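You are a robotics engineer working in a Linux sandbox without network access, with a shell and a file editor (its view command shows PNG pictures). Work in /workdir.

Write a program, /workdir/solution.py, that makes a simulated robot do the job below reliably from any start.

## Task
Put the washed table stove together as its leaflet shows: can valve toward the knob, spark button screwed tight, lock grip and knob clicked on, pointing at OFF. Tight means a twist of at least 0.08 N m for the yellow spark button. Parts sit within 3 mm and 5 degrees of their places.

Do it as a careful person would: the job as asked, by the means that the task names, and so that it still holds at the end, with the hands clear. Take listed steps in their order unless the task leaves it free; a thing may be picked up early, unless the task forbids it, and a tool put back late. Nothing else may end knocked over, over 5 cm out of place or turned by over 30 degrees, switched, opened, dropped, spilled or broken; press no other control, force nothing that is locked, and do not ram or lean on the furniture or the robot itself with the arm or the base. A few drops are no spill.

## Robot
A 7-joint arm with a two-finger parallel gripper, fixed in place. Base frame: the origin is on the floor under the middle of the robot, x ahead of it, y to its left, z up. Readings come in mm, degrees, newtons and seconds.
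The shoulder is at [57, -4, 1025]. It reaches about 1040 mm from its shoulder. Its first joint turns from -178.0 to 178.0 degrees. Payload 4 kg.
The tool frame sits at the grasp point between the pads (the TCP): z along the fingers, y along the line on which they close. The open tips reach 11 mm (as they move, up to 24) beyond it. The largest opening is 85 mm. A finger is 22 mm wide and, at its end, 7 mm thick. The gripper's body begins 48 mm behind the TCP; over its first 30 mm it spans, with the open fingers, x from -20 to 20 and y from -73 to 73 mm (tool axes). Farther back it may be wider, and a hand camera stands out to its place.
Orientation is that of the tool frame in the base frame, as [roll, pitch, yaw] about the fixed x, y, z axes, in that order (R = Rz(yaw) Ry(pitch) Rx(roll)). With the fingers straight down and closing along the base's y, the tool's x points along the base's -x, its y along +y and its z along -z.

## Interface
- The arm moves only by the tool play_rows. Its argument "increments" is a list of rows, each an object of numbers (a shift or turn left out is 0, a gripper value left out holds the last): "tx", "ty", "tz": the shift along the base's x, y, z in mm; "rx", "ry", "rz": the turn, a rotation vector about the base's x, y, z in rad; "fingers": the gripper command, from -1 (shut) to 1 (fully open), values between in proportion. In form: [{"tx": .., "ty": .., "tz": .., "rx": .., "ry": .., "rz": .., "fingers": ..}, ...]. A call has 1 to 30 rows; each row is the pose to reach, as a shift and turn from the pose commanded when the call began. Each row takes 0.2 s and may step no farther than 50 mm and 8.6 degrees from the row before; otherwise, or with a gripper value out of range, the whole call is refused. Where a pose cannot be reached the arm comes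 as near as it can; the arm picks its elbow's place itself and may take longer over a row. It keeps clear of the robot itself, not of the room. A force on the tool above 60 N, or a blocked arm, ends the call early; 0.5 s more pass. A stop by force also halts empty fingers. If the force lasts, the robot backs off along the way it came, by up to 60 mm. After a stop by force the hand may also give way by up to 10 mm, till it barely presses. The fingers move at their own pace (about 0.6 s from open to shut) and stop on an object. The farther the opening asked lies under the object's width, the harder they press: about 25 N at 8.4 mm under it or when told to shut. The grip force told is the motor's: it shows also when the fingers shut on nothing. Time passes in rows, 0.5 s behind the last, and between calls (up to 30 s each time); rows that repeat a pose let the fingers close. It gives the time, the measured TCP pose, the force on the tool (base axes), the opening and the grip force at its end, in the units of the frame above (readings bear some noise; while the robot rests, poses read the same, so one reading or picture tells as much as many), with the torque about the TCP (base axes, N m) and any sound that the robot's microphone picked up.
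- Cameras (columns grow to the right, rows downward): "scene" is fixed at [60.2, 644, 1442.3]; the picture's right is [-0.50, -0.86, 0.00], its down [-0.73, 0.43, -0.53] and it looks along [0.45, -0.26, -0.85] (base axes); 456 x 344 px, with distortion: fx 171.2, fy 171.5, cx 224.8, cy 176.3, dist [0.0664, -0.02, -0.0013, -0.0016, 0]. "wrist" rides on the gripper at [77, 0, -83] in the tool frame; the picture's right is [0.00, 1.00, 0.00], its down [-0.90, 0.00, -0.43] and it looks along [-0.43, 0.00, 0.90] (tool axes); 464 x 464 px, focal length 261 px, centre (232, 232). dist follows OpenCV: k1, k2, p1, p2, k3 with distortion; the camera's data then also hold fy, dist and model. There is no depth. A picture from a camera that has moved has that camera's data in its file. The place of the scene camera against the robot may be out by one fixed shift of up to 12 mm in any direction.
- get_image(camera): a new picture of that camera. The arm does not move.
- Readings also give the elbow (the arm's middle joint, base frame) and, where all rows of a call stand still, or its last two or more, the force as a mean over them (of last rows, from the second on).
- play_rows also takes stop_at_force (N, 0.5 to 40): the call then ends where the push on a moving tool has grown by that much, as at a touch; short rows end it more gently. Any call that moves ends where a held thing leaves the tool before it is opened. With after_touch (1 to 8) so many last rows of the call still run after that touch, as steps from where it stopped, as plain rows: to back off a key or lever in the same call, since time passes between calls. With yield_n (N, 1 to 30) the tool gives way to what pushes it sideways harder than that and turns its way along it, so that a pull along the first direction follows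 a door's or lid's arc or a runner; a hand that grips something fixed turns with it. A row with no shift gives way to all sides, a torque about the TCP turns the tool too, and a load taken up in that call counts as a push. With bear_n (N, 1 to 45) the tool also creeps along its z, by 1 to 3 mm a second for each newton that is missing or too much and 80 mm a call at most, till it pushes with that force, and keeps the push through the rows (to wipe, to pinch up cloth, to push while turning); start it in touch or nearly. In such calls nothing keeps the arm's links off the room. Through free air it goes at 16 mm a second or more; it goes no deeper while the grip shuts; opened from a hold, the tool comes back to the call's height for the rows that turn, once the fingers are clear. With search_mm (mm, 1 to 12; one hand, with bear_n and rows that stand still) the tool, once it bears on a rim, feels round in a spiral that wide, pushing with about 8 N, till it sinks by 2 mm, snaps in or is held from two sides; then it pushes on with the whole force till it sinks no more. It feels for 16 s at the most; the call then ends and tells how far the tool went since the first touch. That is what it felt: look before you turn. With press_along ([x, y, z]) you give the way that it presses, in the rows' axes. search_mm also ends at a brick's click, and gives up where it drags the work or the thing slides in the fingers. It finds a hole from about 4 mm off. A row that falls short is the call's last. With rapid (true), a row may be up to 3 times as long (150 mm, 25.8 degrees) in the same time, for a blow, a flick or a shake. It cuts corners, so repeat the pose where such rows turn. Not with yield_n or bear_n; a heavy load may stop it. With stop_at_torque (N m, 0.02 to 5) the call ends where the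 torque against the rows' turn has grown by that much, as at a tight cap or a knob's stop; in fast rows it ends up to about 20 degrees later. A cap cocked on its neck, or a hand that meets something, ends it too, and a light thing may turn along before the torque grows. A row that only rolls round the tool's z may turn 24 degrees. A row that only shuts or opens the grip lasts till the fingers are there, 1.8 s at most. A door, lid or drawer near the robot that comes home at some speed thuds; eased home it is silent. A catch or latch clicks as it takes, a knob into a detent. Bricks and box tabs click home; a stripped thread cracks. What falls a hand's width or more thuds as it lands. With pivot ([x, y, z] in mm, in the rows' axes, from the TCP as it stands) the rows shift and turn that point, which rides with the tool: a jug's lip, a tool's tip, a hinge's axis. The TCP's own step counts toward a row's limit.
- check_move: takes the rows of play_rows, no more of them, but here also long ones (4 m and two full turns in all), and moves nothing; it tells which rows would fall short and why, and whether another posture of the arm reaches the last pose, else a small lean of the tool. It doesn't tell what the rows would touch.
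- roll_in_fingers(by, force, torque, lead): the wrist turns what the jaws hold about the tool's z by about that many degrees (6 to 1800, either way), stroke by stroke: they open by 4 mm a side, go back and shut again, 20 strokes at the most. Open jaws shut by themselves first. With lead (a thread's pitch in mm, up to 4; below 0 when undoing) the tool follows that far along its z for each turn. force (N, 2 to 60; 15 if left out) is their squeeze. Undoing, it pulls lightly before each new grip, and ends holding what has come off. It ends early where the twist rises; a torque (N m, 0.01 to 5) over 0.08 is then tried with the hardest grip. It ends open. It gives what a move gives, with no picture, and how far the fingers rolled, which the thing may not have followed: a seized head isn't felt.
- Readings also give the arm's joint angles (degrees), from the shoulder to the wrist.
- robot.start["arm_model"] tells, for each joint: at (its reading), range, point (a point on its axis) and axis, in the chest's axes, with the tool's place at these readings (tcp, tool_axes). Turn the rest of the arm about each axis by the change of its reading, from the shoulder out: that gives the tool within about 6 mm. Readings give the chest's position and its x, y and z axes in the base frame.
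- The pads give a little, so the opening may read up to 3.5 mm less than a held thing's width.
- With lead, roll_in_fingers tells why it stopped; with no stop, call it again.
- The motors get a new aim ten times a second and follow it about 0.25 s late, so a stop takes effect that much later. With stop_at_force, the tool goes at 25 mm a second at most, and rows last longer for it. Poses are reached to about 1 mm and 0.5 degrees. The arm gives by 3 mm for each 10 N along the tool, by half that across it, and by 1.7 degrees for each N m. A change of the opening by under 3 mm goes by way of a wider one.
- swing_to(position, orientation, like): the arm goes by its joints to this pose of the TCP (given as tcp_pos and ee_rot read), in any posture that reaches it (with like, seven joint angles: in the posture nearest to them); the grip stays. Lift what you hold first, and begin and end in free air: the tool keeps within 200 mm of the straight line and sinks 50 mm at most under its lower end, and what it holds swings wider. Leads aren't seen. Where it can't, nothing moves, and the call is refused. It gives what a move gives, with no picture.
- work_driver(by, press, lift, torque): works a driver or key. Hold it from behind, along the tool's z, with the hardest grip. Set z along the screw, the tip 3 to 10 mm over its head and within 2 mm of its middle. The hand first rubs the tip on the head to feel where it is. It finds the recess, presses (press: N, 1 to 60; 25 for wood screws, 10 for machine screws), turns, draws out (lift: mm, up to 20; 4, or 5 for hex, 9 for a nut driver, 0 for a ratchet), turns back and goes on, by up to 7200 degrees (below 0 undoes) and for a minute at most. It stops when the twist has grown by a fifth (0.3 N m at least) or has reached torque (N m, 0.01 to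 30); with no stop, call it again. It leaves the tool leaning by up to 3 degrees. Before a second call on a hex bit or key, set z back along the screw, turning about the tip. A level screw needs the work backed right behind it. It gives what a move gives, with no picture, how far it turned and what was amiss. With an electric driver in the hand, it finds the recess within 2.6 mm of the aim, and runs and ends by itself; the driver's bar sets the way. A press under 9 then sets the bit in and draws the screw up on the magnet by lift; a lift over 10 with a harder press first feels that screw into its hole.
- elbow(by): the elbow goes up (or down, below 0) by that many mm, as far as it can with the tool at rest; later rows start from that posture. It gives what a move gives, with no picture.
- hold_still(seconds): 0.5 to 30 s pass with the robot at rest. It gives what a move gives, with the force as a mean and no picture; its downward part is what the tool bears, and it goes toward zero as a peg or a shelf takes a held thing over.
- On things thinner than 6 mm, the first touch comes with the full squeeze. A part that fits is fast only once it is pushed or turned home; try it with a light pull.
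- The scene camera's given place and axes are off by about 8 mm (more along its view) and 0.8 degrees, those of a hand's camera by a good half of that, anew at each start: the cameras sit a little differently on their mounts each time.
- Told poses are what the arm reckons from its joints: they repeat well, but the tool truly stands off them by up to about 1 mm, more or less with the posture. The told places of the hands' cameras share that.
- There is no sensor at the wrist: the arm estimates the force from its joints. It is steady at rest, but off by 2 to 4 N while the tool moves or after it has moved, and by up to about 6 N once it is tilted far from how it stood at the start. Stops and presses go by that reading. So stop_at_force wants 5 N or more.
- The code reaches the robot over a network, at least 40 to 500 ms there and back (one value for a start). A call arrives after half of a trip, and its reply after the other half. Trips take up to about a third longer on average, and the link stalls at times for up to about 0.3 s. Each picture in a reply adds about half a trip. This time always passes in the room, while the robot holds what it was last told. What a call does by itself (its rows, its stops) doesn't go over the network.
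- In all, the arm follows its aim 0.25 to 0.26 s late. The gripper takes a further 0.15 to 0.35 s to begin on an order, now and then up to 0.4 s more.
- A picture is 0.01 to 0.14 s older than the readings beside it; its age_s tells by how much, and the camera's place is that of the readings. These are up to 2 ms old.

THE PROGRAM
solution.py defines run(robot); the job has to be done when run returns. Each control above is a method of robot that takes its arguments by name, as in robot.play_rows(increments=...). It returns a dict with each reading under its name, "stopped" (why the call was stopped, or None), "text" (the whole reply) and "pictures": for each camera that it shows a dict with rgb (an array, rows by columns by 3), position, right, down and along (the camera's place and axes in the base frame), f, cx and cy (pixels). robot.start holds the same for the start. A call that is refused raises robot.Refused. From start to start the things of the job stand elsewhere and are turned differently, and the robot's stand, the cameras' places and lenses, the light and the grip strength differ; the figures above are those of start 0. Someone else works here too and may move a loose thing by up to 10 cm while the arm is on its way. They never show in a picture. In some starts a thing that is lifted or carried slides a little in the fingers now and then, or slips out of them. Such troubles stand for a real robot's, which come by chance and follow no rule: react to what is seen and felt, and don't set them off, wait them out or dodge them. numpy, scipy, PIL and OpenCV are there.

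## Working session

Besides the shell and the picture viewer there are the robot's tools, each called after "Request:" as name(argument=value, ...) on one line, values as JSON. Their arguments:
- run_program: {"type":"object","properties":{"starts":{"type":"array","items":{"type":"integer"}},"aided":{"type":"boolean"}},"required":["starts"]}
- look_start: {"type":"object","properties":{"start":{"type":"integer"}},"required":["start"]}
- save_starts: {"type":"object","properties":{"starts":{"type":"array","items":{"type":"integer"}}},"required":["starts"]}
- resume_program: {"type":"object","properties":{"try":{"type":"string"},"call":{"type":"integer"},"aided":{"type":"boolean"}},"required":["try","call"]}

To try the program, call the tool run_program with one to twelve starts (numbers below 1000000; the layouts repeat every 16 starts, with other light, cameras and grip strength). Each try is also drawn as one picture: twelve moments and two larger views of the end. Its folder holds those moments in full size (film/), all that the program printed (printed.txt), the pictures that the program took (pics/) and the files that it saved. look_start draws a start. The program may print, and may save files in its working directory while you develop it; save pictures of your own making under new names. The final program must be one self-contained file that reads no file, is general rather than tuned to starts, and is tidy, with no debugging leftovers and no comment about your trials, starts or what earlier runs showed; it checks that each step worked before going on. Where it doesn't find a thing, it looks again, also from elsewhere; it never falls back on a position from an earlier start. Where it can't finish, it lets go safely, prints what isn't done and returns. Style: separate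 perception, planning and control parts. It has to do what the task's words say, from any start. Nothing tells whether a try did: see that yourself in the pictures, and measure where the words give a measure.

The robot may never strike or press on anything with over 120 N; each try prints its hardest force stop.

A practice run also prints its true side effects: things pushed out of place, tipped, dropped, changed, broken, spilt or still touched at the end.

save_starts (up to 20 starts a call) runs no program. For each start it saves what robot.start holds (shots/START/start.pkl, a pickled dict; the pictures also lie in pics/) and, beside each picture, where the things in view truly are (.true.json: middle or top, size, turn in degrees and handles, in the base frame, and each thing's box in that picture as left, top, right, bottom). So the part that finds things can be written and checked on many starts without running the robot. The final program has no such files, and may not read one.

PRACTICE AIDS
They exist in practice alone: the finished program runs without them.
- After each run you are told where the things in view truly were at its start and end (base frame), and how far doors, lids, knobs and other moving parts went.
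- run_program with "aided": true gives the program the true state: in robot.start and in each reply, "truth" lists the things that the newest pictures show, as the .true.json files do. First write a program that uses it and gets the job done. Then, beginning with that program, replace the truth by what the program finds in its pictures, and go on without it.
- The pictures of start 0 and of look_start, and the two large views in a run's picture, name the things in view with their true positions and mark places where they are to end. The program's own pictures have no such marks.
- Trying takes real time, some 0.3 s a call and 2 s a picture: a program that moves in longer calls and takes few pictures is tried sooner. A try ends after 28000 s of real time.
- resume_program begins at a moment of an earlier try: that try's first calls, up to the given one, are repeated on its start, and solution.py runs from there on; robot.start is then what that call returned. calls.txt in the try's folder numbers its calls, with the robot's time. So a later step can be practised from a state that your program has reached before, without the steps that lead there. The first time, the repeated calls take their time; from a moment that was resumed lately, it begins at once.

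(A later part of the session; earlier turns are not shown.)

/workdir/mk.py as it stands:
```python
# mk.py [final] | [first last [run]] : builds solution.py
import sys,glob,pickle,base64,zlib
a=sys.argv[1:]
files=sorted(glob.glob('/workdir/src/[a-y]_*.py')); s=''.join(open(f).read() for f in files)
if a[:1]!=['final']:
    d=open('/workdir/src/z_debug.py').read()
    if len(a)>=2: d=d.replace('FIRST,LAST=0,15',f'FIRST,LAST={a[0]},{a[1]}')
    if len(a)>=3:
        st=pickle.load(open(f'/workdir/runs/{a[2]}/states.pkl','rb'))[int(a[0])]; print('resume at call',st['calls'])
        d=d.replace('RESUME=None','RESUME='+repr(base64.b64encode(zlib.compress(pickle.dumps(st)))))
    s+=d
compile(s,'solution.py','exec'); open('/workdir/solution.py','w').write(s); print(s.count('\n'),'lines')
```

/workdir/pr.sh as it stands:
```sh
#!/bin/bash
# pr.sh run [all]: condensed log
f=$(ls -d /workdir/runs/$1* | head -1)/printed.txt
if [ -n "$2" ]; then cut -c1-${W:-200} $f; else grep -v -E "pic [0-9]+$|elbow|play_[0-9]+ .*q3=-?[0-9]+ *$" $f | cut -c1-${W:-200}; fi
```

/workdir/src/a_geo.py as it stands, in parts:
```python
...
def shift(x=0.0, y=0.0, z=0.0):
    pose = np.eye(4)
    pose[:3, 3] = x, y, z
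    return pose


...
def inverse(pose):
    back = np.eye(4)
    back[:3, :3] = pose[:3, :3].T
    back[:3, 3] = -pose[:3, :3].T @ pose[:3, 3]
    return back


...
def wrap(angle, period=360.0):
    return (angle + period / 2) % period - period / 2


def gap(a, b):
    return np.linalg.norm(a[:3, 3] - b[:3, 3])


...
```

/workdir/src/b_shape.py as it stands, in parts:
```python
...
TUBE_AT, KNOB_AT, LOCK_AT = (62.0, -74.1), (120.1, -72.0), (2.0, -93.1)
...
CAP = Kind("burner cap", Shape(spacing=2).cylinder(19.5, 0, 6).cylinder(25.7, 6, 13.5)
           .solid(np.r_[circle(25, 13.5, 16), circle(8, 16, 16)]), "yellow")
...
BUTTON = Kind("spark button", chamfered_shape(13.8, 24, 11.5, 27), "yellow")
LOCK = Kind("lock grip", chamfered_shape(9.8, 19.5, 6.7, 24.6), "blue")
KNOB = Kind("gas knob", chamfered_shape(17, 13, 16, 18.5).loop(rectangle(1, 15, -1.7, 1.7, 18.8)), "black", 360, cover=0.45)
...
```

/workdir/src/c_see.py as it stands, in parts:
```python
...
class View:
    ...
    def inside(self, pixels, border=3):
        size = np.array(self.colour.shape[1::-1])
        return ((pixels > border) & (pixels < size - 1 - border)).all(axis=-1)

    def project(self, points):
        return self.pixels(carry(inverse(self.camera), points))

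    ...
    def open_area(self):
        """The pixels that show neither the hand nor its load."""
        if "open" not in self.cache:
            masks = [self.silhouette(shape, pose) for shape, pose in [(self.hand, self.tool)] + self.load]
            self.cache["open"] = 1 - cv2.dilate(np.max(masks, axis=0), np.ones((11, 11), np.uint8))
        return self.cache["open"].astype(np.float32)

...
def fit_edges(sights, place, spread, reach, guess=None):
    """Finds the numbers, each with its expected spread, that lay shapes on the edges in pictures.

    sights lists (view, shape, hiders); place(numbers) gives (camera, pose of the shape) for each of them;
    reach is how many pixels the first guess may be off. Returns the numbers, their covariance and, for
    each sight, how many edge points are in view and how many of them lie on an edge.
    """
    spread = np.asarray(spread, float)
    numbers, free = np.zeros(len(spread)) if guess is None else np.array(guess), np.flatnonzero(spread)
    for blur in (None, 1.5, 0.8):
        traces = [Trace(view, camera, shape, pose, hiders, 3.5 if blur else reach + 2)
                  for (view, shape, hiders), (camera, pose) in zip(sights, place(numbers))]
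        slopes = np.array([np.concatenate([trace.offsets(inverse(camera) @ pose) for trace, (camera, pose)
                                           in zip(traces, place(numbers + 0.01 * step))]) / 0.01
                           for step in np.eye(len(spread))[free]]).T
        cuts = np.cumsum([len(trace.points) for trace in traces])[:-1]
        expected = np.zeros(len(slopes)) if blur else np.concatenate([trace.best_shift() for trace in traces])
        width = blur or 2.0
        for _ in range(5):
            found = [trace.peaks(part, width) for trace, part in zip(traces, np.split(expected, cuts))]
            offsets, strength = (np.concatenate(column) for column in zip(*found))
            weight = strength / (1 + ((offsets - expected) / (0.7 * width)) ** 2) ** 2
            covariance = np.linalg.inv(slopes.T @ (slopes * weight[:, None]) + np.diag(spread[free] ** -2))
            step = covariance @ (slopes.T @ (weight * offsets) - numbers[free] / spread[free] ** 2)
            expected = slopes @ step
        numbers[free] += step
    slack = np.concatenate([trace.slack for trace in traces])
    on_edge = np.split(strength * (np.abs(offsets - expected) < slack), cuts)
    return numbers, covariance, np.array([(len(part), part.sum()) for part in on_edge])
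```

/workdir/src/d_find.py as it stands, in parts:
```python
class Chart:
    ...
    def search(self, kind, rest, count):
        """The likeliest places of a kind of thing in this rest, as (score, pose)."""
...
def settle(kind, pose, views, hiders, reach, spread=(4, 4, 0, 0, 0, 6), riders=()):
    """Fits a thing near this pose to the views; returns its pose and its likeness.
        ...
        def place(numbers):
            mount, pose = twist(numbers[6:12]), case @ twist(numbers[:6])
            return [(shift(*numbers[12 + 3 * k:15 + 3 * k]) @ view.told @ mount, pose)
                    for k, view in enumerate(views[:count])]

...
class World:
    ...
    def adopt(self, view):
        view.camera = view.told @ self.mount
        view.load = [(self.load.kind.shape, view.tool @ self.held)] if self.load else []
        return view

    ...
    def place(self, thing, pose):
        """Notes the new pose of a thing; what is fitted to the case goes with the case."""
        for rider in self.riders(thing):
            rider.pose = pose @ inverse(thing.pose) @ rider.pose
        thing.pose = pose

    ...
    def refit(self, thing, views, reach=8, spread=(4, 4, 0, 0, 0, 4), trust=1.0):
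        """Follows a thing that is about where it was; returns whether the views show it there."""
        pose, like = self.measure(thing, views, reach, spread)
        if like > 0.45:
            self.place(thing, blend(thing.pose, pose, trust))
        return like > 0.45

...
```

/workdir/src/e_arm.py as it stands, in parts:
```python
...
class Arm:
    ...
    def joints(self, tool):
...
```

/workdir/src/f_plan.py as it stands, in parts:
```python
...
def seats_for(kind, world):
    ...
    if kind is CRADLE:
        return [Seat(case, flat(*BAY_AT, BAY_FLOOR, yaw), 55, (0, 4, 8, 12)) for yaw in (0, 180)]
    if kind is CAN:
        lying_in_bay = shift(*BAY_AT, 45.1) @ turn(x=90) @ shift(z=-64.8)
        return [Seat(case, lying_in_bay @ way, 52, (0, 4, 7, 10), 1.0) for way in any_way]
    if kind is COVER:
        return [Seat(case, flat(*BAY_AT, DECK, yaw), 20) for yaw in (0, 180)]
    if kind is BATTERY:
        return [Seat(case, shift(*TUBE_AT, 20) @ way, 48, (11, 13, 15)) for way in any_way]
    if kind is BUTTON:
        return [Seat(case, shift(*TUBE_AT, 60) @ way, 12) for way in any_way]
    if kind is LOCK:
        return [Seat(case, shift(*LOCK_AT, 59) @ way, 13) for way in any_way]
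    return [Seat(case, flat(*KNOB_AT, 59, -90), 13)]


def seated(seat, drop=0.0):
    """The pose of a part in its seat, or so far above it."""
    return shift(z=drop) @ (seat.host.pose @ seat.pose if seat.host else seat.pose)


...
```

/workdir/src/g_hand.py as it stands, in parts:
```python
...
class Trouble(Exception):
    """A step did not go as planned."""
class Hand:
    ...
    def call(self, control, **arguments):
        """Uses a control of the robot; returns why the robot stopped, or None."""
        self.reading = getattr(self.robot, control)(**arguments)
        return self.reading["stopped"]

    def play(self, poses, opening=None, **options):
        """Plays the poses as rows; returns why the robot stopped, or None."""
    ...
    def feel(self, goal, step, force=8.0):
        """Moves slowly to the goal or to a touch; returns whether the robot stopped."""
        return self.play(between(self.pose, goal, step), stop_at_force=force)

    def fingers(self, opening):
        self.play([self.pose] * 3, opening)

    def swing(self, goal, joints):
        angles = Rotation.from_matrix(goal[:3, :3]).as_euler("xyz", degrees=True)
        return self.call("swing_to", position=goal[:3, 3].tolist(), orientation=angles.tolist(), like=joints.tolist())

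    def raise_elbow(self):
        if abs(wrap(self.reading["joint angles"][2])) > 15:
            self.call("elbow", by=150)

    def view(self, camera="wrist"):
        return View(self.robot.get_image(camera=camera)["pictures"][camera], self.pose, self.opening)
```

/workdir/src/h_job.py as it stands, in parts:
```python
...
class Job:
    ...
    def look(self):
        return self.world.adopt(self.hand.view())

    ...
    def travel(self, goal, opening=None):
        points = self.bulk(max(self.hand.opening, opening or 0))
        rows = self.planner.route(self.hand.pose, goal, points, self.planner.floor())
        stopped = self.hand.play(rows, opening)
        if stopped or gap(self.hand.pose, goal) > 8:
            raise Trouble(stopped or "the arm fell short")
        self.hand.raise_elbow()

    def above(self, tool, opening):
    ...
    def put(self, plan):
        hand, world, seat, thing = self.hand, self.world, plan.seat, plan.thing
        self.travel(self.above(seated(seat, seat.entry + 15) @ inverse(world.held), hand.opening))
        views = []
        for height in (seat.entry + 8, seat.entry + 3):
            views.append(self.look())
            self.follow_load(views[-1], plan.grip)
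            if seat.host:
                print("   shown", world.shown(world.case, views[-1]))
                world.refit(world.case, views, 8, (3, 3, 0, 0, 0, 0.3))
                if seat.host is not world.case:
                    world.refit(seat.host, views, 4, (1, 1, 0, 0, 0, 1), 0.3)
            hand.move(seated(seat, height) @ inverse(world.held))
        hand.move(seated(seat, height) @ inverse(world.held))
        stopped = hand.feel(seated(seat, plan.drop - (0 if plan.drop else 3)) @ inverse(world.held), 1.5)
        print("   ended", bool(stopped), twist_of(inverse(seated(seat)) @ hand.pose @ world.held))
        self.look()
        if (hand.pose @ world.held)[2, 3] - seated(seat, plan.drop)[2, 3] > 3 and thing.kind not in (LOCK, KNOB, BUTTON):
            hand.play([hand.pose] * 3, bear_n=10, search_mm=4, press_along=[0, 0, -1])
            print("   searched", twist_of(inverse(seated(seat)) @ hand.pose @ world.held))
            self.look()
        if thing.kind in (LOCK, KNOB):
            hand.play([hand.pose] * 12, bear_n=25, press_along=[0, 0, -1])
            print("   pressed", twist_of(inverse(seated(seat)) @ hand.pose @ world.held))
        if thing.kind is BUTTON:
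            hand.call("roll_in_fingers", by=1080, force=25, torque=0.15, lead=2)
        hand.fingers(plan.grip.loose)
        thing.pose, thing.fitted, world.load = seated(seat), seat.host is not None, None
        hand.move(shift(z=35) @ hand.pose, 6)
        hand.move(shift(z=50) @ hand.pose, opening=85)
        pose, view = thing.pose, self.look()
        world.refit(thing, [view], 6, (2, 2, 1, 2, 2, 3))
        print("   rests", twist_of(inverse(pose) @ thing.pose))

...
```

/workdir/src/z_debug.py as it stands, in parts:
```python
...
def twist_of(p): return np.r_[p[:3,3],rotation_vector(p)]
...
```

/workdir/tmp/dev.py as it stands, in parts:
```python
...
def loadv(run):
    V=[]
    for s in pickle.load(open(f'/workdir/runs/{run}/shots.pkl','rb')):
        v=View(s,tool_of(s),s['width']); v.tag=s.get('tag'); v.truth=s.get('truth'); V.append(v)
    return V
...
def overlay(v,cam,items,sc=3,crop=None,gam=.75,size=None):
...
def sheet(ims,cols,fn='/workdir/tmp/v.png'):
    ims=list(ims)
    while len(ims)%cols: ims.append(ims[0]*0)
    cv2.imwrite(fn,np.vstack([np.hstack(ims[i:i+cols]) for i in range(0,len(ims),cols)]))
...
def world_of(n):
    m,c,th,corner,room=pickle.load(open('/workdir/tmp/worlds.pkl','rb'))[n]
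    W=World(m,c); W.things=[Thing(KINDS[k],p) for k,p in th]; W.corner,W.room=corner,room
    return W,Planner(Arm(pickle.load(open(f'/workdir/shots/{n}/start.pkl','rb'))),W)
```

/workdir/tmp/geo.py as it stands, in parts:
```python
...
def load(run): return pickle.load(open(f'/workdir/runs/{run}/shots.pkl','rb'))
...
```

View /workdir/tmp/v.png

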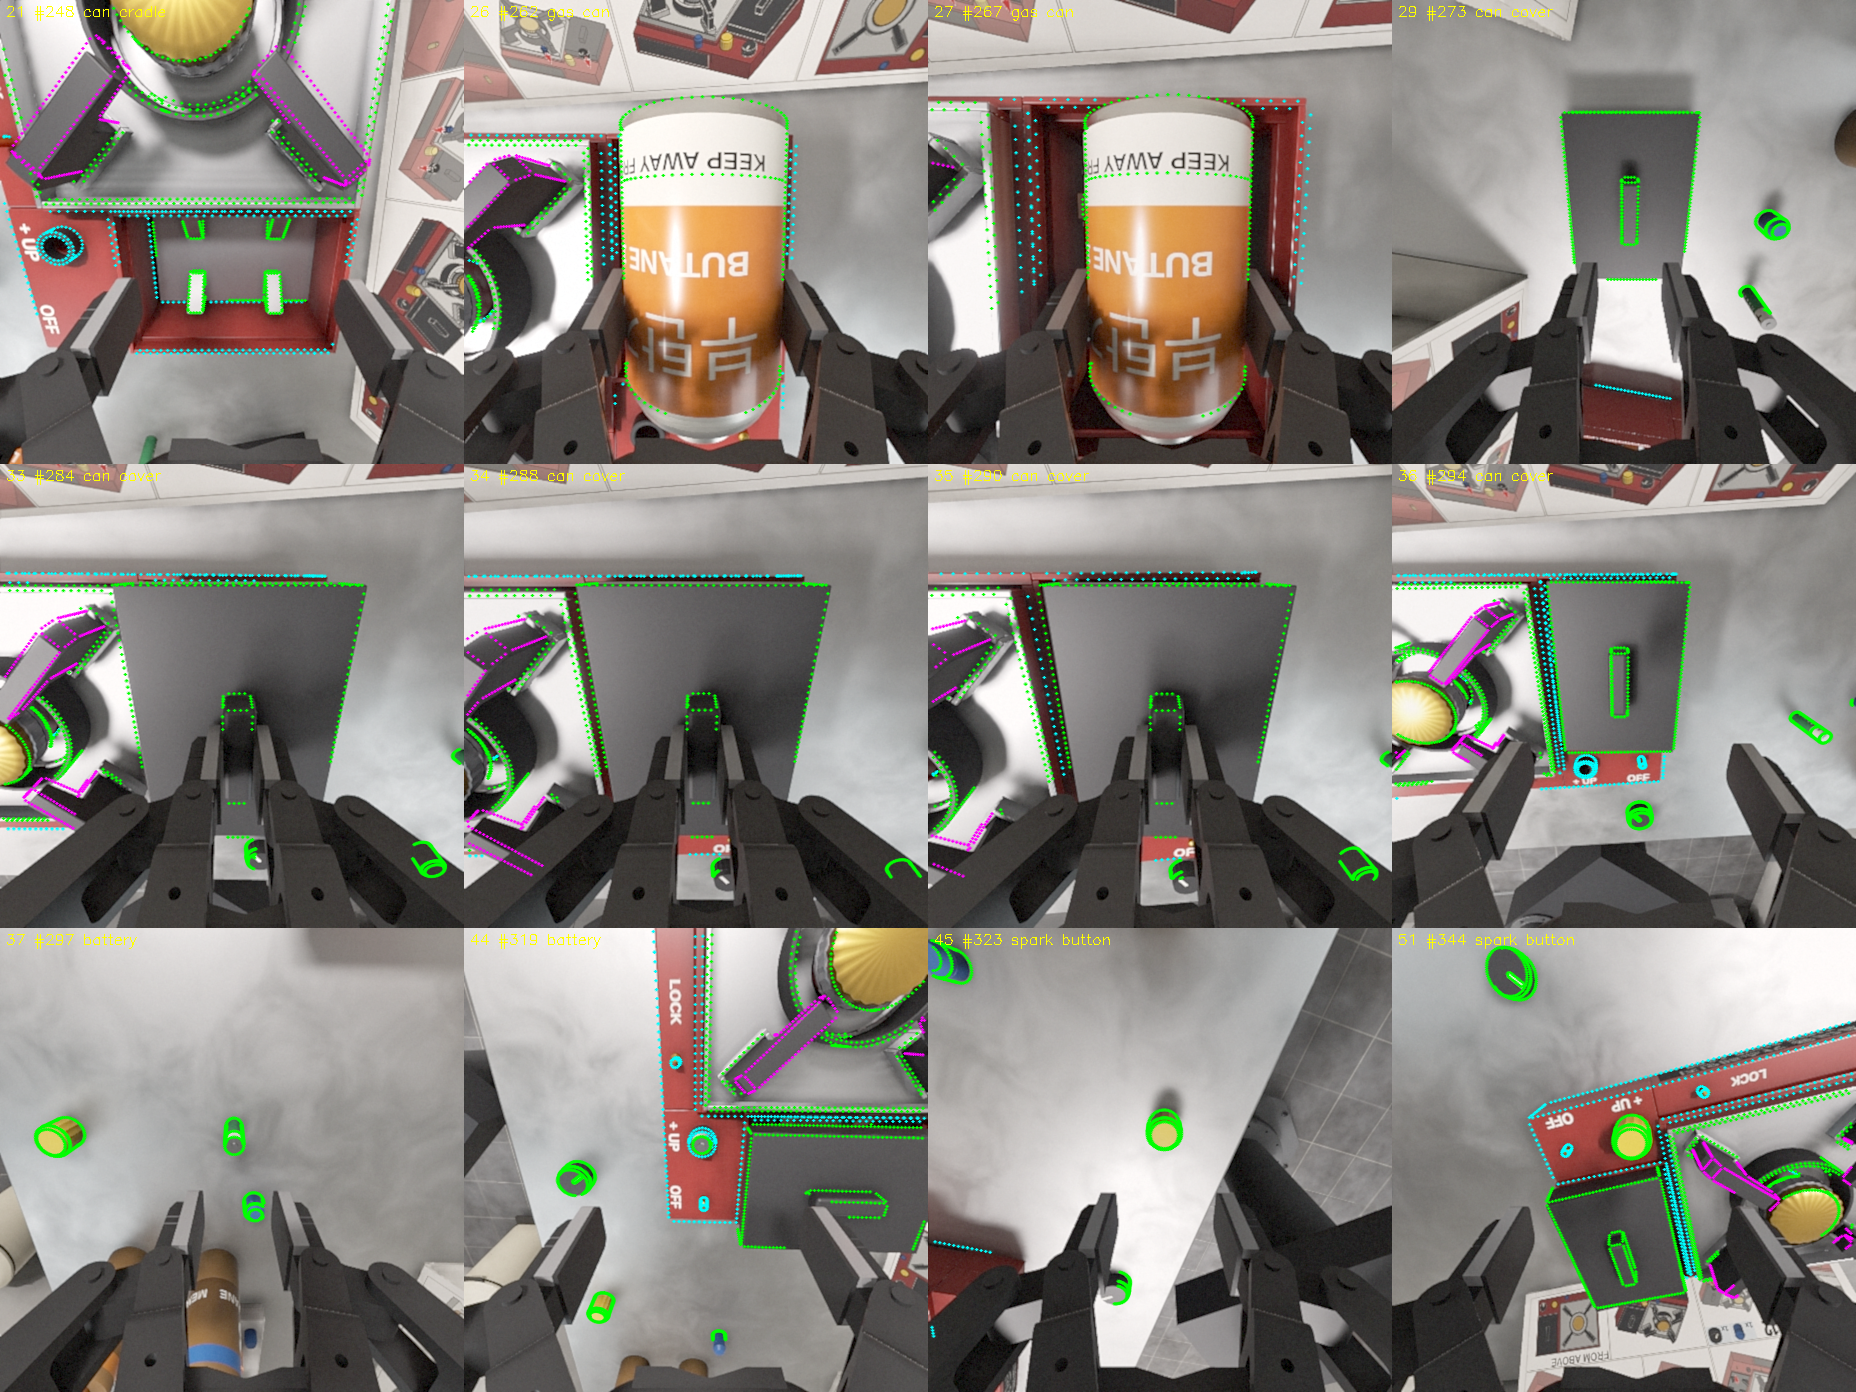

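```bash
cd /workdir
python - <<'EOF'
p='src/c_see.py'; s=open(p).read()
s=s.replace("    for blur in (None, 1.5, 0.8):\n","    for blur in (None, 1.5, 0.8)[0 if reach else 1:]:\n")
open(p,'w').write(s)
p='src/f_plan.py'; s=open(p).read()
s=s.replace("shift(*TUBE_AT, 20) @ way, 48, (11, 13, 15))","shift(*TUBE_AT, 30.5) @ way, 38, (0, 2, 4), 2.0)")
s=s.replace("shift(*TUBE_AT, 60) @ way, 12)","shift(*TUBE_AT, 60.5) @ way, 21)")
open(p,'w').write(s)
p='src/g_hand.py'; s=open(p).read()
i=s.index('    def raise_elbow'); j=s.index('    def view')
s=s[:i]+s[j:]
open(p,'w').write(s)
p='src/h_job.py'; s=open(p).read()
s=s.replace('''        stopped = self.hand.play(rows, opening)
        if stopped or gap(self.hand.pose, goal) > 8:
            raise Trouble(stopped or "the arm fell short")
        self.hand.raise_elbow()
''','''        self.straighten()
        stopped = self.hand.play(rows, opening)
        if stopped or gap(self.hand.pose, goal) > 8:
            raise Trouble(stopped or "the arm fell short")
        self.straighten()

    def straighten(self):
        if abs(wrap(self.hand.reading["joint angles"][2])) > 20:
            self.hand.swing(self.hand.pose, self.arm.joints(self.hand.pose))
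''')
s=s.replace("world.refit(world.case, views, 8, (3, 3, 0, 0, 0, 0.3))","world.place(world.case, anchor)\n                world.refit(world.case, views, 0, (0.1, 0.1, 0, 0, 0, 0.03))")
s=s.replace("        views = []\n        for height","        views, anchor = [], world.case.pose\n        for height")
s=s.replace("world.refit(seat.host, views, 4, (1, 1, 0, 0, 0, 1), 0.3)","world.refit(seat.host, views, 3, (1, 1, 0, 0, 0, 1), 0.3)")
i=s.index('        stopped = hand.feel(seated(seat, plan.drop -'); j=s.index('        hand.fingers(plan.grip.loose)')
s=s[:i]+'''        stopped = hand.feel(seated(seat, plan.drop - (0 if plan.drop else 3)) @ inverse(world.held), 1.5)
        print("   ended", bool(stopped), twist_of(inverse(seated(seat)) @ hand.pose @ world.held))
        self.look()
        if thing.kind in (LOCK, KNOB):
            for force in (8, 15, 25, 35):
                hand.play([hand.pose] * 8, bear_n=force, press_along=[0, 0, -1])
                print("   pressed", force, twist_of(inverse(seated(seat)) @ hand.pose @ world.held), hand.reading["text"])
            self.look()
            hand.feel(shift(z=4) @ hand.pose, 0.5, 5)
            hand.feel(shift(z=4) @ hand.pose, 0.5, 5)
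            print("   pulled", twist_of(inverse(seated(seat)) @ hand.pose @ world.held), hand.reading["text"])
        if thing.kind is BUTTON:
            for _ in range(2):
                hand.call("roll_in_fingers", by=1080, force=25, torque=0.15, lead=3)
                print(hand.reading["text"])
                self.look()
'''+s[j:]
s=s.replace('''        world.refit(thing, [view], 6, (2, 2, 1, 2, 2, 3))
''','''        world.place(world.case, anchor)
        world.refit(world.case, [view], 4, (3, 3, 0, 0, 0, 1), 0.4)
        world.refit(thing, [view], 6, (2, 2, 1, 2, 2, 3) if seat.host else (2, 2, 0, 0, 0, 3))
''')
open(p,'w').write(s)
import pickle,numpy as np,sys
sys.path.insert(0,'tmp')
S=pickle.load(open('runs/011_start8/states.pkl','rb')); s=S[12]; c0=S[7]['case']; d=c0@np.linalg.inv(s['case'])
s['things']=[(k,d@p if f else p,f) for k,p,f in s['things']]; s['case']=c0
pickle.dump(S,open('runs/011_start8/states.pkl','wb'))
EOF
python mk.py 12 15 011_start8; grep -n "" runs/011_start8/calls.txt | sed -n '1,3p;143,146p;318,320p'
```

```text
resume at call 319
1480 lines
1:1 0.2 s get_image
2:2 8.4 s swing_to
3:3 8.8 s get_image
143:143 266.0 s get_image
144:144 268.0 s play_rows
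145:145 268.4 s get_image
146:146 270.0 s play_rows
318:318 621.2 s play_rows
319:319 621.6 s get_image
320:320 629.6 s play_rows
```

Request:
resume_program(try="011_start8", call=319, aided=true)

```text
start 8: the program ran to its end; ended at 903 s after 86 calls; force stops 0; side effects: none; picture: runs/012_start8/film.png
truly, at the start (base frame, mm): red stove case middle [323.0, 489.0, 777.0], turned -43.0 degrees; steel drip pan middle [133.0, 693.0, 749.0], turned -40.0 degrees; grey burner head middle [174.0, 384.0, 757.0], turned -44.0 degrees; brass burner cap middle [116.0, 431.0, 748.0], turned -45.0 degrees; black wind ring middle [36.0, 483.0, 753.0], turned 40.0 degrees; pot support middle [107.0, 360.0, 764.0], turned -56.0 degrees; pot support middle [221.0, 351.0, 764.0], turned -131.0 degrees; pot support middle [348.0, 231.0, 764.0], turned -127.0 degrees; pot support middle [455.0, 33.0, 764.0], turned 135.0 degrees; grey can cradle middle [484.0, 320.0, 754.0], turned -63.0 degrees; orange gas can middle [402.0, 180.0, 805.0], turned -141.0 degrees; black can cover middle [676.0, 276.0, 762.0], turned 62.0 degrees; green battery middle [523.0, 213.0, 765.0], turned -125.0 degrees; gas knob middle [272.0, 244.0, 749.0], turned 173.0 degrees; blue lock grip middle [595.0, 172.0, 752.0], turned 155.0 degrees; yellow spark button middle [422.0, 98.0, 753.0], turned 32.0 degrees
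truly, at the end (base frame, mm): red stove case middle [323.0, 489.0, 777.0], turned -43.0 degrees; steel drip pan middle [294.0, 533.0, 807.0], turned -43.0 degrees; brass burner cap middle [293.0, 534.0, 834.0], turned -45.0 degrees; black wind ring middle [295.0, 534.0, 815.0], turned 42.0 degrees; pot support middle [227.0, 531.0, 826.0], turned -178.0 degrees; pot support middle [362.0, 535.0, 826.0], turned 2.0 degrees; pot support middle [297.0, 465.0, 826.0], turned -89.0 degrees; pot support middle [293.0, 601.0, 826.0], turned 92.0 degrees; grey can cradle middle [412.0, 450.0, 763.0], turned 137.0 degrees; black can cover middle [415.0, 444.0, 822.0], turned 136.0 degrees; gas knob middle [366.0, 356.0, 816.0], turned -53.0 degrees; blue lock grip middle [260.0, 420.0, 811.0], turned 63.0 degrees; yellow spark button middle [317.0, 392.0, 812.0], turned 94.0 degrees; stove leaflet middle [547.0, 614.0, 873.0], turned -39.0 degrees; stained membrane filter middle [633.0, 81.0, 816.0], turned -45.0 degrees; stained sediment filter middle [562.0, 11.0, 816.0], turned -45.0 degrees
[-0.39, -0.35, 0.09]
width: 33.6
finger_force: 33.3
joint angles: [46.1, 32.3, -10.9, 108.2, 22.3, 34.1, 123.0]
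elbow: [219.1, 157.1, 1381.0]
joints allow a turn about the tool's z of: [360.0, -90.0]
chest position: [-0.3, -0.1, 1024.8]
chest axes: [[1.0, 0.0, 0.0002], [0.0, 1.0, 0.0002], [-0.0002, -0.0002, 1.0]]
 #397 play_8 t=888 z=828.2 F=[ 4.4 -1.3 22. ] w=33.6/32.3 q3=-10  
   pressed 25 [-6.6  3.   2.5  0.4  1.1 -0.1] t: 887.7
tcp_pos: [367.0, 356.1, 828.2]
ee_rot: [179.9, 11.0, -164.4]
wrist_force: [4.4, -1.3, 22.0]
mean force: [1.85, -1.49, 18.83]
moment: [-0.23, -0.42, 0.22]
width: 33.6
finger_force: 32.3
joint angles: [46.6, 33.4, -9.8, 108.7, 23.6, 31.8, 121.8]
elbow: [222.0, 164.0, 1376.8]
joints allow a turn about the tool's z of: [360.0, -90.0]
chest position: [-0.2, -0.2, 1024.8]
chest axes: [[1.0, 0.0, 0.0001], [0.0, 1.0, 0.0003], [-0.0001, -0.0003, 1.0]]
 #398 play_8 t=890 z=822.9 F=[-1.8 -5.9 34.9] w=33.6/33.3 q3=-9  
   pressed 35 [-5.1  2.1 -2.8  0.5  1.2  0.1] t: 890.2
tcp_pos: [365.3, 355.7, 822.9]
ee_rot: [-180.0, 11.1, -164.2]
wrist_force: [-1.8, -5.9, 34.9]
mean force: [-0.99, -5.3, 31.71]
moment: [-0.11, -0.36, 0.11]
width: 33.6
finger_force: 33.3
joint angles: [47.0, 33.9, -9.4, 109.2, 24.1, 30.8, 121.2]
elbow: [223.0, 167.1, 1375.0]
joints allow a turn about the tool's z of: [360.0, -90.0]
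chest position: [-0.5, -0.4, 1024.8]
chest axes: [[1.0, 0.0, 0.0004], [0.0, 1.0, 0.0006], [-0.0004, -0.0006, 1.0]]
 #399 pic 23
 #400 play_8 t=893 z=823.0 F=[-0.3 -3.6 26.9] w=33.6/33.0 q3=-10  
 #401 play_8 t=896 z=823.0 F=[ 2.7 -2.3 19.7] w=33.6/32.8 q3=-10  
   pulled [-5.   2.1 -2.7  0.4  1.   0. ] t: 895.9
tcp_pos: [365.3, 355.7, 823.0]
ee_rot: [-180.0, 10.9, -164.3]
wrist_force: [2.7, -2.3, 19.7]
moment: [-0.06, -0.47, 0.05]
width: 33.6
finger_force: 32.8
joint angles: [46.9, 33.9, -9.6, 109.1, 24.1, 31.0, 121.2]
elbow: [224.0, 166.9, 1375.0]
joints allow a turn about the tool's z of: [360.0, -90.0]
chest position: [-0.2, -0.2, 1024.8]
chest axes: [[1.0, 0.0, 0.0002], [0.0, 1.0, 0.0003], [-0.0002, -0.0003, 1.0]]
 #402 play_3 t=898 z=822.5 F=[-2.9 -0.5 -1.3] w=38.4/0.1 q3=-10  
 #403 play_7 t=901 z=846.3 F=[-2.1  0.5 -1.7] w=38.8/0.0 q3=-12  
 #404 play_3 t=903 z=895.7 F=[1.3 0.5 0.1] w=84.8/0.1 q3=-15  
 #405 pic 24
   refit stove case True 0.51 [ 0.2 -0.2  0.   0.   0.   0. ] err [ 1.5 -0.   2.6] tilt 0
   refit gas knob False 0.15 [0. 0. 0. 0. 0. 0.] err [-4.1 -2.  -8.1] tilt 35
   rests [-0.1  0.   0.   0.   0.   0. ]
cpu 2.677417474
```

```bash
cd /workdir && ./pr.sh 012 all | grep -v -E "^(t|tcp_pos|ee_rot|width|finger_force|joint angles|elbow|chest.*|joints allow.*|truth.*):" | cut -c1-330 | head -150
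```

```text
STEP 12 calls 319
PLAN spark button 0.13 tilt 0 width 27.6 drop 0 
 #320 play_30 t=630 z=892.2 F=[0.4 0.7 0.1] w=45.2/0.0 q3=16  
 #321 play_9 t=632 z=886.4 F=[-1.7  0.3 -0.2] w=45.2/0.1 q3=24  
 #322 swing t=634 z=886.5 F=[-1.5 -1.2 -0.5] w=45.2/0.0 q3=0  
 #323 pic 0
   refit spark button True 0.69 [ 0.8 -0.1  0.   0.   0.   0. ] err [1.5 0.5 0.2] tilt 0
 #324 play_5 t=637 z=800.7 F=[-1.1  0.2  0.5] w=45.2/0.0 q3=0  
 #325 pic 1
   refit spark button True 0.61 [-0.  -0.2  0.   0.   0.   0. ] err [1.4 0.3 0.2] tilt 0
 #326 play_2 t=639 z=793.7 F=[-0.5 -1.9  0.9] w=45.2/0.1 q3=1  
 #327 play_5 t=641 z=777.4 F=[-1.1 -1.3  0.7] w=45.2/0.1 q3=1  
 #328 play_3 t=643 z=777.6 F=[-0.9 -0.8  0.3] w=28.0/32.7 q3=1  
 #329 pic 2
   refit spark button False 0.42 [0. 0. 0. 0. 0. 0.] err [ 0.4 -0.7 -0.8] tilt 0
   held off [-0.2  0.2  1.  -0.  -0.3  0.1]
 #330 play_6 t=646 z=802.4 F=[-0.8 -1.1 -1.8] w=28.0/32.4 q3=1  
 #331 play_14 t=650 z=902.3 F=[ 0.1 -2.   0.6] w=28.0/32.5 q3=-3  
 #332 pic 3
   slid [-0.8 -0.6 -0.9  0.2 -2.4  0. ] 0.59
   shown 182
   refit stove case True 0.48 [ 0.  -0.1  0.   0.   0.  -0. ] err [1.5 0.6 2.6] tilt 0
 #333 play_3 t=652 z=867.0 F=[-0.3 -1.5  1.4] w=28.0/33.3 q3=-3  
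 #334 pic 4
   slid [-1.3 -0.6 -0.8 -0.  -3.8  0. ] 0.49
   shown 161
   refit stove case True 0.55 [ 0.1 -0.3  0.   0.   0.  -0. ] err [1.4 0.5 2.6] tilt 0
 #335 play_2 t=654 z=861.2 F=[ 0.4 -1.1  0.4] w=28.0/32.8 q3=-0  
 #336 play_2 t=655 z=861.5 F=[0.4 0.3 0.4] w=28.0/32.5 q3=-0  
 #337 play_19 t=659 z=846.0 F=[-0.1 -1.1  1.4] w=28.0/33.0 q3=-0 stopped in row 15: the force on the tool changed by as much  
   ended True [ 0.1 -0.5  8.7 -0.2  0.   0.1]
 #338 pic 5
 #339 roll_ t=724 z=843.5 F=[1.  0.  0.9] w=42.0/0.0 q3=51  {'fingers rolled': '840.0', 'strokes': '6'}
wrist_force: [1.0, 0.0, 0.9]
mean force: [1.42, -0.2, 0.82]
moment: [-0.15, 0.15, 0.1]
fingers rolled: 840.0
strokes: 6
 #340 pic 6
 #341 roll_ t=779 z=840.8 F=[-2.   1.4  0.2] w=41.6/0.1 q3=33 the twist at the wrist rose to the torque asked for {'fingers rolled': '502.0', 'strokes': '5'}
wrist_force: [-2.0, 1.4, 0.2]
mean force: [-1.38, 1.42, 0.17]
moment: [-0.29, -0.45, 0.06]
fingers rolled: 502.0
strokes: 5
stopped: the twist at the wrist rose to the torque asked for
 #342 pic 7
 #343 play_3 t=781 z=840.7 F=[-2.1  1.4  0.3] w=32.8/0.1 q3=33  
 #344 play_7 t=784 z=875.8 F=[-2.1  0.7 -1. ] w=32.8/0.1 q3=35  
 #345 play_3 t=786 z=925.6 F=[-1.6 -0.3  0.4] w=85.2/0.1 q3=36  
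 #346 pic 8
   refit stove case True 0.6 [ 0.3 -0.4  0.   0.   0.   0. ] err [1.5 0.2 2.6] tilt 0
   refit spark button True 0.71 [-0.6 -0.6 -0.7  1.8  1.5 -0. ] err [0.4 0.2 1. ] tilt 0
   rests [-0.3 -0.7 -0.7  1.8  1.5  0.1]
STEP 13 calls 346
PLAN lock grip 0.02 tilt 5 width 19.6 drop 0 
 #347 swing t=790 z=926.2 F=[-1.3 -2.2 -1.2] w=85.2/0.2 q3=1  
 #348 play_30 t=797 z=897.3 F=[-2.   1.4  0.3] w=37.6/0.0 q3=-37  
 #349 play_12 t=800 z=888.0 F=[-0.7  0.4 -1.6] w=37.6/0.0 q3=-49  
 #350 swing t=803 z=887.7 F=[-0.3 -0.2 -1.6] w=37.6/0.0 q3=-0  
 #351 pic 9
   refit lock grip True 0.54 [-0.4 -0.6  0.   0.   0.   0. ] err [ 0.5  1.  -0. ] tilt 0
 #352 play_5 t=806 z=800.2 F=[-0.5  0.1 -0.2] w=37.6/0.0 q3=-1  
 #353 pic 10
   refit lock grip True 0.52 [ 0.8 -0.   0.   0.   0.   0. ] err [ 1.   0.4 -0. ] tilt 0
 #354 play_2 t=808 z=794.6 F=[-0.2  0.  -1.2] w=37.6/0.0 q3=-1  
 #355 play_6 t=810 z=771.8 F=[-0.1 -0.6  1.6] w=37.6/0.1 q3=0  
 #356 play_3 t=812 z=772.1 F=[ 1.5 -0.9  3.2] w=19.6/32.4 q3=0  
 #357 pic 11
   refit lock grip True 0.58 [ 0.3  0.1  0.  -0.1 -0.1 -0. ] err [ 0.3  0.3 -1. ] tilt 2
   held off [ 0.1  0.6  0.   0.2 -0.4 -0. ]
 #358 play_6 t=815 z=796.8 F=[-1.4  0.8 -2.8] w=19.6/33.2 q3=-0  
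 #359 play_24 t=820 z=897.1 F=[ 1.4 -2.7  0.2] w=19.6/33.4 q3=17  
 #360 pic 12
   slid [ 0.1 -0.2 -0.1 -0.1 -1.9  0. ] 0.51
   shown 225
   refit stove case False 0.33 [0. 0. 0. 0. 0. 0.] err [1.5 0.2 2.6] tilt 0
 #361 play_3 t=823 z=852.0 F=[-2.4  0.6  1.5] w=19.6/32.8 q3=18  
 #362 pic 13
   slid [ 0.  -0.2 -0.  -0.1 -1.5  0. ] 0.47
   shown 106
   refit stove case False 0.36 [0. 0. 0. 0. 0. 0.] err [1.5 0.2 2.6] tilt 0
 #363 play_2 t=825 z=847.0 F=[0.3 0.2 1.8] w=19.6/32.6 q3=17  
 #364 play_2 t=826 z=847.6 F=[-0.8  0.8  1.5] w=19.6/32.6 q3=17  
 #365 play_14 t=828 z=843.0 F=[-0.1 -0.6  1.4] w=19.6/32.4 q3=17 stopped in row 8: the force on the tool changed by as much a 
   ended True [-0.2  0.3 11.9 -0.1  0.2 -0.1]
 #366 pic 14
 #367 play_8 t=832 z=842.7 F=[ 0.5 -1.1  7.7] w=19.6/33.2 q3=17  
   pressed 8 [-1.1  0.1 11.6 -0.2  0.4 -0.2] t: 831.6
wrist_force: [0.5, -1.1, 7.7]
mean force: [0.08, -1.31, 7.11]
moment: [-0.02, 0.08, 0.19]
 #368 play_8 t=834 z=841.5 F=[-0.2 -1.9 14.5] w=19.6/32.5 q3=17  
   pressed 15 [-3.3 -0.2 10.4 -0.1  0.5 -0.1] t: 834.2
wrist_force: [-0.2, -1.9, 14.5]
mean force: [-0.37, -1.28, 13.92]
moment: [0.22, -0.06, 0.07]
 #369 play_8 t=837 z=829.4 F=[-5.  -6.  24.1] w=19.6/33.1 q3=16  
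   pressed 25 [-0.2 -0.2 -1.7 -0.2  0.4 -0.1] t: 836.8
wrist_force: [-5.0, -6.0, 24.1]
mean force: [-3.79, -4.15, 20.17]
moment: [0.13, -0.17, 0.06]
 #370 play_8 t=839 z=822.5 F=[-5.3 -7.4 34.8] w=19.2/32.5 q3=16  {'heard': 'snap'}
   pressed 35 [-1.3 -0.2 -8.6 -0.2  0.6 -0.1] t: 839.3
wrist_force: [-5.3, -7.4, 34.8]
mean force: [-5.08, -6.24, 30.99]
moment: [0.06, -0.05, 0.14]
heard: snap
 #371 pic 15
 #372 play_8 t=842 z=822.5 F=[-4.6 -6.1 28.4] w=19.2/32.8 q3=16  
 #373 play_8 t=845 z=822.5 F=[-3.  -4.2 20.6] w=19.6/32.8 q3=16  
   pulled [-1.3 -0.2 -8.6 -0.2  0.6 -0.2] t: 845.0
wrist_force: [-3.0, -4.2, 20.6]
moment: [0.18, -0.03, 0.13]
 #374 play_3 t=847 z=822.5 F=[-1.2 -1.2 -0.4] w=24.4/0.0 q3=16  
 #375 play_7 t=849 z=848.7 F=[-1.4  0.3 -1.9] w=24.4/0.0 q3=16  
 #376 play_3 t=851 z=898.2 F=[ 1.3  0.1 -1.6] w=85.2/0.0 q3=17  
 #377 pic 16
   refit stove case False 0.38 [0. 0. 0. 0. 0. 0.] err [1.5 0.2 2.6] tilt 0
   refit lock grip True 0.65 [ 0.7 -0.1  0.1  1.1 -1.6  0. ] err [1.3 0.3 0.1] tilt 0
   rests [ 0.7 -0.1  0.1  1.1 -1.6 -0. ]
STEP 14 calls 377
PLAN gas knob 0.1 tilt 10 width 34 drop 0 
 #378 play_8 t=855 z=887.0 F=[ 1.1  0.  -0.4] w=52.4/0.1 q3=18  
 #379 pic 17
   refit gas knob True 0.74 [-0.2  0.1  0.   0.   0.  -1.2] err [ 0.7  0.8 -0.1] tilt 0
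 #380 play_5 t=858 z=792.3 F=[-0.1 -0.5  1.6] w=52.4/0.1 q3=16  
 #381 pic 18
   refit gas knob True 0.66 [-0.3  0.1  0.   0.   0.  -0.5] err [ 0.5  0.6 -0.1] tilt 0
 #382 play_2 t=860 z=786.8 F=[-1.1 -2.   0.2] w=52.4/0.2 q3=15  
 #383 play_5 t=862 z=766.4 F=[-0.5 -2.1  2.3] w=52.4/0.1 q3=14  
 #384 play_3 t=864 z=766.7 F=[-0.2 -1.6  1.3] w=33.6/33.2 q3=14  
 #385 pic 19
   refit gas knob True 0.47 [-0.3 -0.1  0.  -0.1 -0.   0.7] err [ 0.6  0.3 -1. ] tilt 0
   held off [-0.1 -0.  -0.5 -0.3 -0.2 -0.7]
 #386 play_6 t=866 z=792.6 F=[-0.5 -1.  -1.4] w=33.6/33.0 q3=15  
 #387 play_24 t=872 z=891.3 F=[-1.2 -0.3 -0.3] w=33.6/33.0 q3=-15  
 #388 pic 20
   slid [-1.3  0.4 -0.2  0.1 -1.1  0. ] 0.61
   shown 260
   refit stove case True 0.52 [ 0.2 -0.1  0.   0.   0.  -0. ] err [ 1.5 -0.   2.6] tilt 0
 #389 play_3 t=874 z=847.1 F=[-0.8  1.1 -0.3] w=33.6/33.2 q3=-11  
 #390 pic 21
   slid [-1.2  0.4 -0.1  0.1 -1.   0.1] 0.53
   shown 145
   refit stove case True 0.53 [ 0.2 -0.2  0.   0.   0.  -0. ] err [ 1.5 -0.1  2.6] tilt 0
 #391 play_2 t=876 z=841.4 F=[ 0.2  1.7 -0.9] w=33.6/33.0 q3=-11  
 #392 play_2 t=877 z=841.6 F=[ 0.2  2.4 -1.3] w=33.6/32.9 q3=-11  
 #393 play_13 t=880 z=837.8 F=[-0.6  2.7  0.8] w=33.6/32.8 q3=-11 stopped in row 6: the force on the tool changed by as much a 
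   ended True [-0.2  0.2 12.1  0.1 -0.1  0.1]
```

```bash
cd /workdir
./pr.sh 012 all | grep -E "^ #39[3-7]|pressed" | tail -9 | cut -c1-150; cd tmp && python o.py 012 5,6,7,14,15,16,22,23,24 3 500 232,270,110
```

```text
 #393 play_13 t=880 z=837.8 F=[-0.6  2.7  0.8] w=33.6/32.8 q3=-11 stopped in row 6: the force on the tool changed by as much a 
 #394 pic 22
 #395 play_8 t=883 z=837.8 F=[-2.6  0.3  7.5] w=33.6/33.1 q3=-11  
   pressed 8 [-0.9 -0.3 12.1  0.1  0.1  0.1] t: 882.7
 #396 play_8 t=885 z=837.7 F=[-2.5 -0.6 14.6] w=33.6/33.3 q3=-11  
   pressed 15 [-1.3 -0.2 12.   0.2  0.3  0.1] t: 885.2
 #397 play_8 t=888 z=828.2 F=[ 4.4 -1.3 22. ] w=33.6/32.3 q3=-10  
   pressed 25 [-6.6  3.   2.5  0.4  1.1 -0.1] t: 887.7
   pressed 35 [-5.1  2.1 -2.8  0.5  1.2  0.1] t: 890.2
```

View /workdir/tmp/v.png

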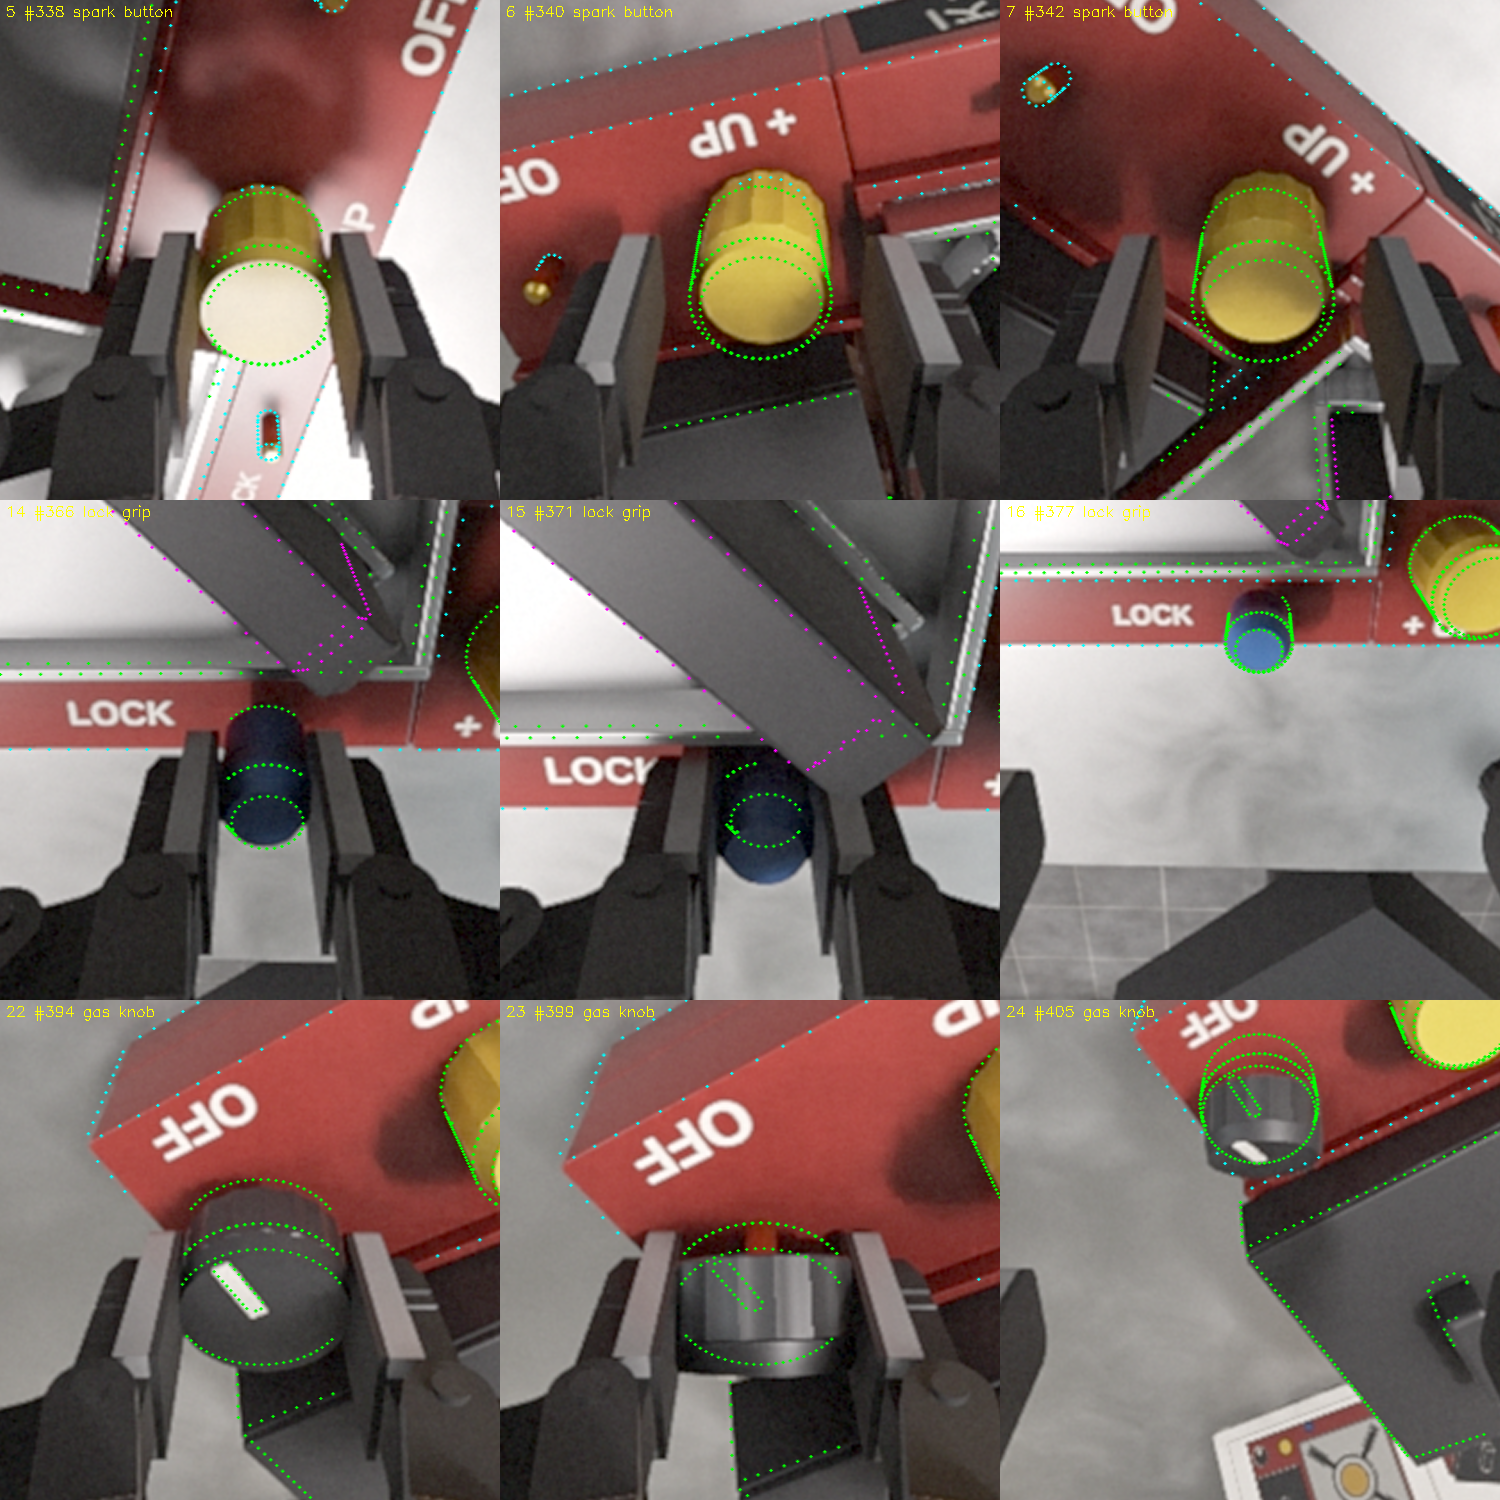

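```bash
cd /workdir/tmp && cat > t8.py <<'EOF'
from dev import *
C=pickle.load(open('calib.pkl','rb'))
V=loadv('005_start0'); W,_=world_of(0)
for v in V: W.adopt(v)
ims=[]
for K,r in ((KNOB,25),(BUTTON,25),(LOCK,20),(CAP,32)):
    th=[t for t in W.things if t.kind is K][0]
    vs=[v for v in V if v.inside(v.project(th.middle),20) and v.open_area()[int(v.project(th.middle)[1]),int(v.project(th.middle)[0])]]
    def score(v):
        d=v.camera[:3,3]-th.middle; return np.linalg.norm(d)/max(np.hypot(*d[:2])/np.linalg.norm(d),.1)**2
    vs.sort(key=score)
    for v in vs[:2]:
        d=v.camera[:3,3]-th.middle; print(K.name,np.linalg.norm(d).round(),np.degrees(np.arctan2(d[2],np.hypot(*d[:2]))).round())
        p,l=settle(K,th.pose,[v],[],4); ims.append(overlay(v,v.camera,[(K.shape,p)],size=440,gam=.55))
sheet(ims,4)
EOF
OMP_NUM_THREADS=1 python t8.py
```

```text
gas knob 201.0 25.0
gas knob 325.0 21.0
spark button 258.0 26.0
spark button 288.0 25.0
lock grip 357.0 13.0
lock grip 388.0 17.0
burner cap 142.0 39.0
burner cap 221.0 21.0
```

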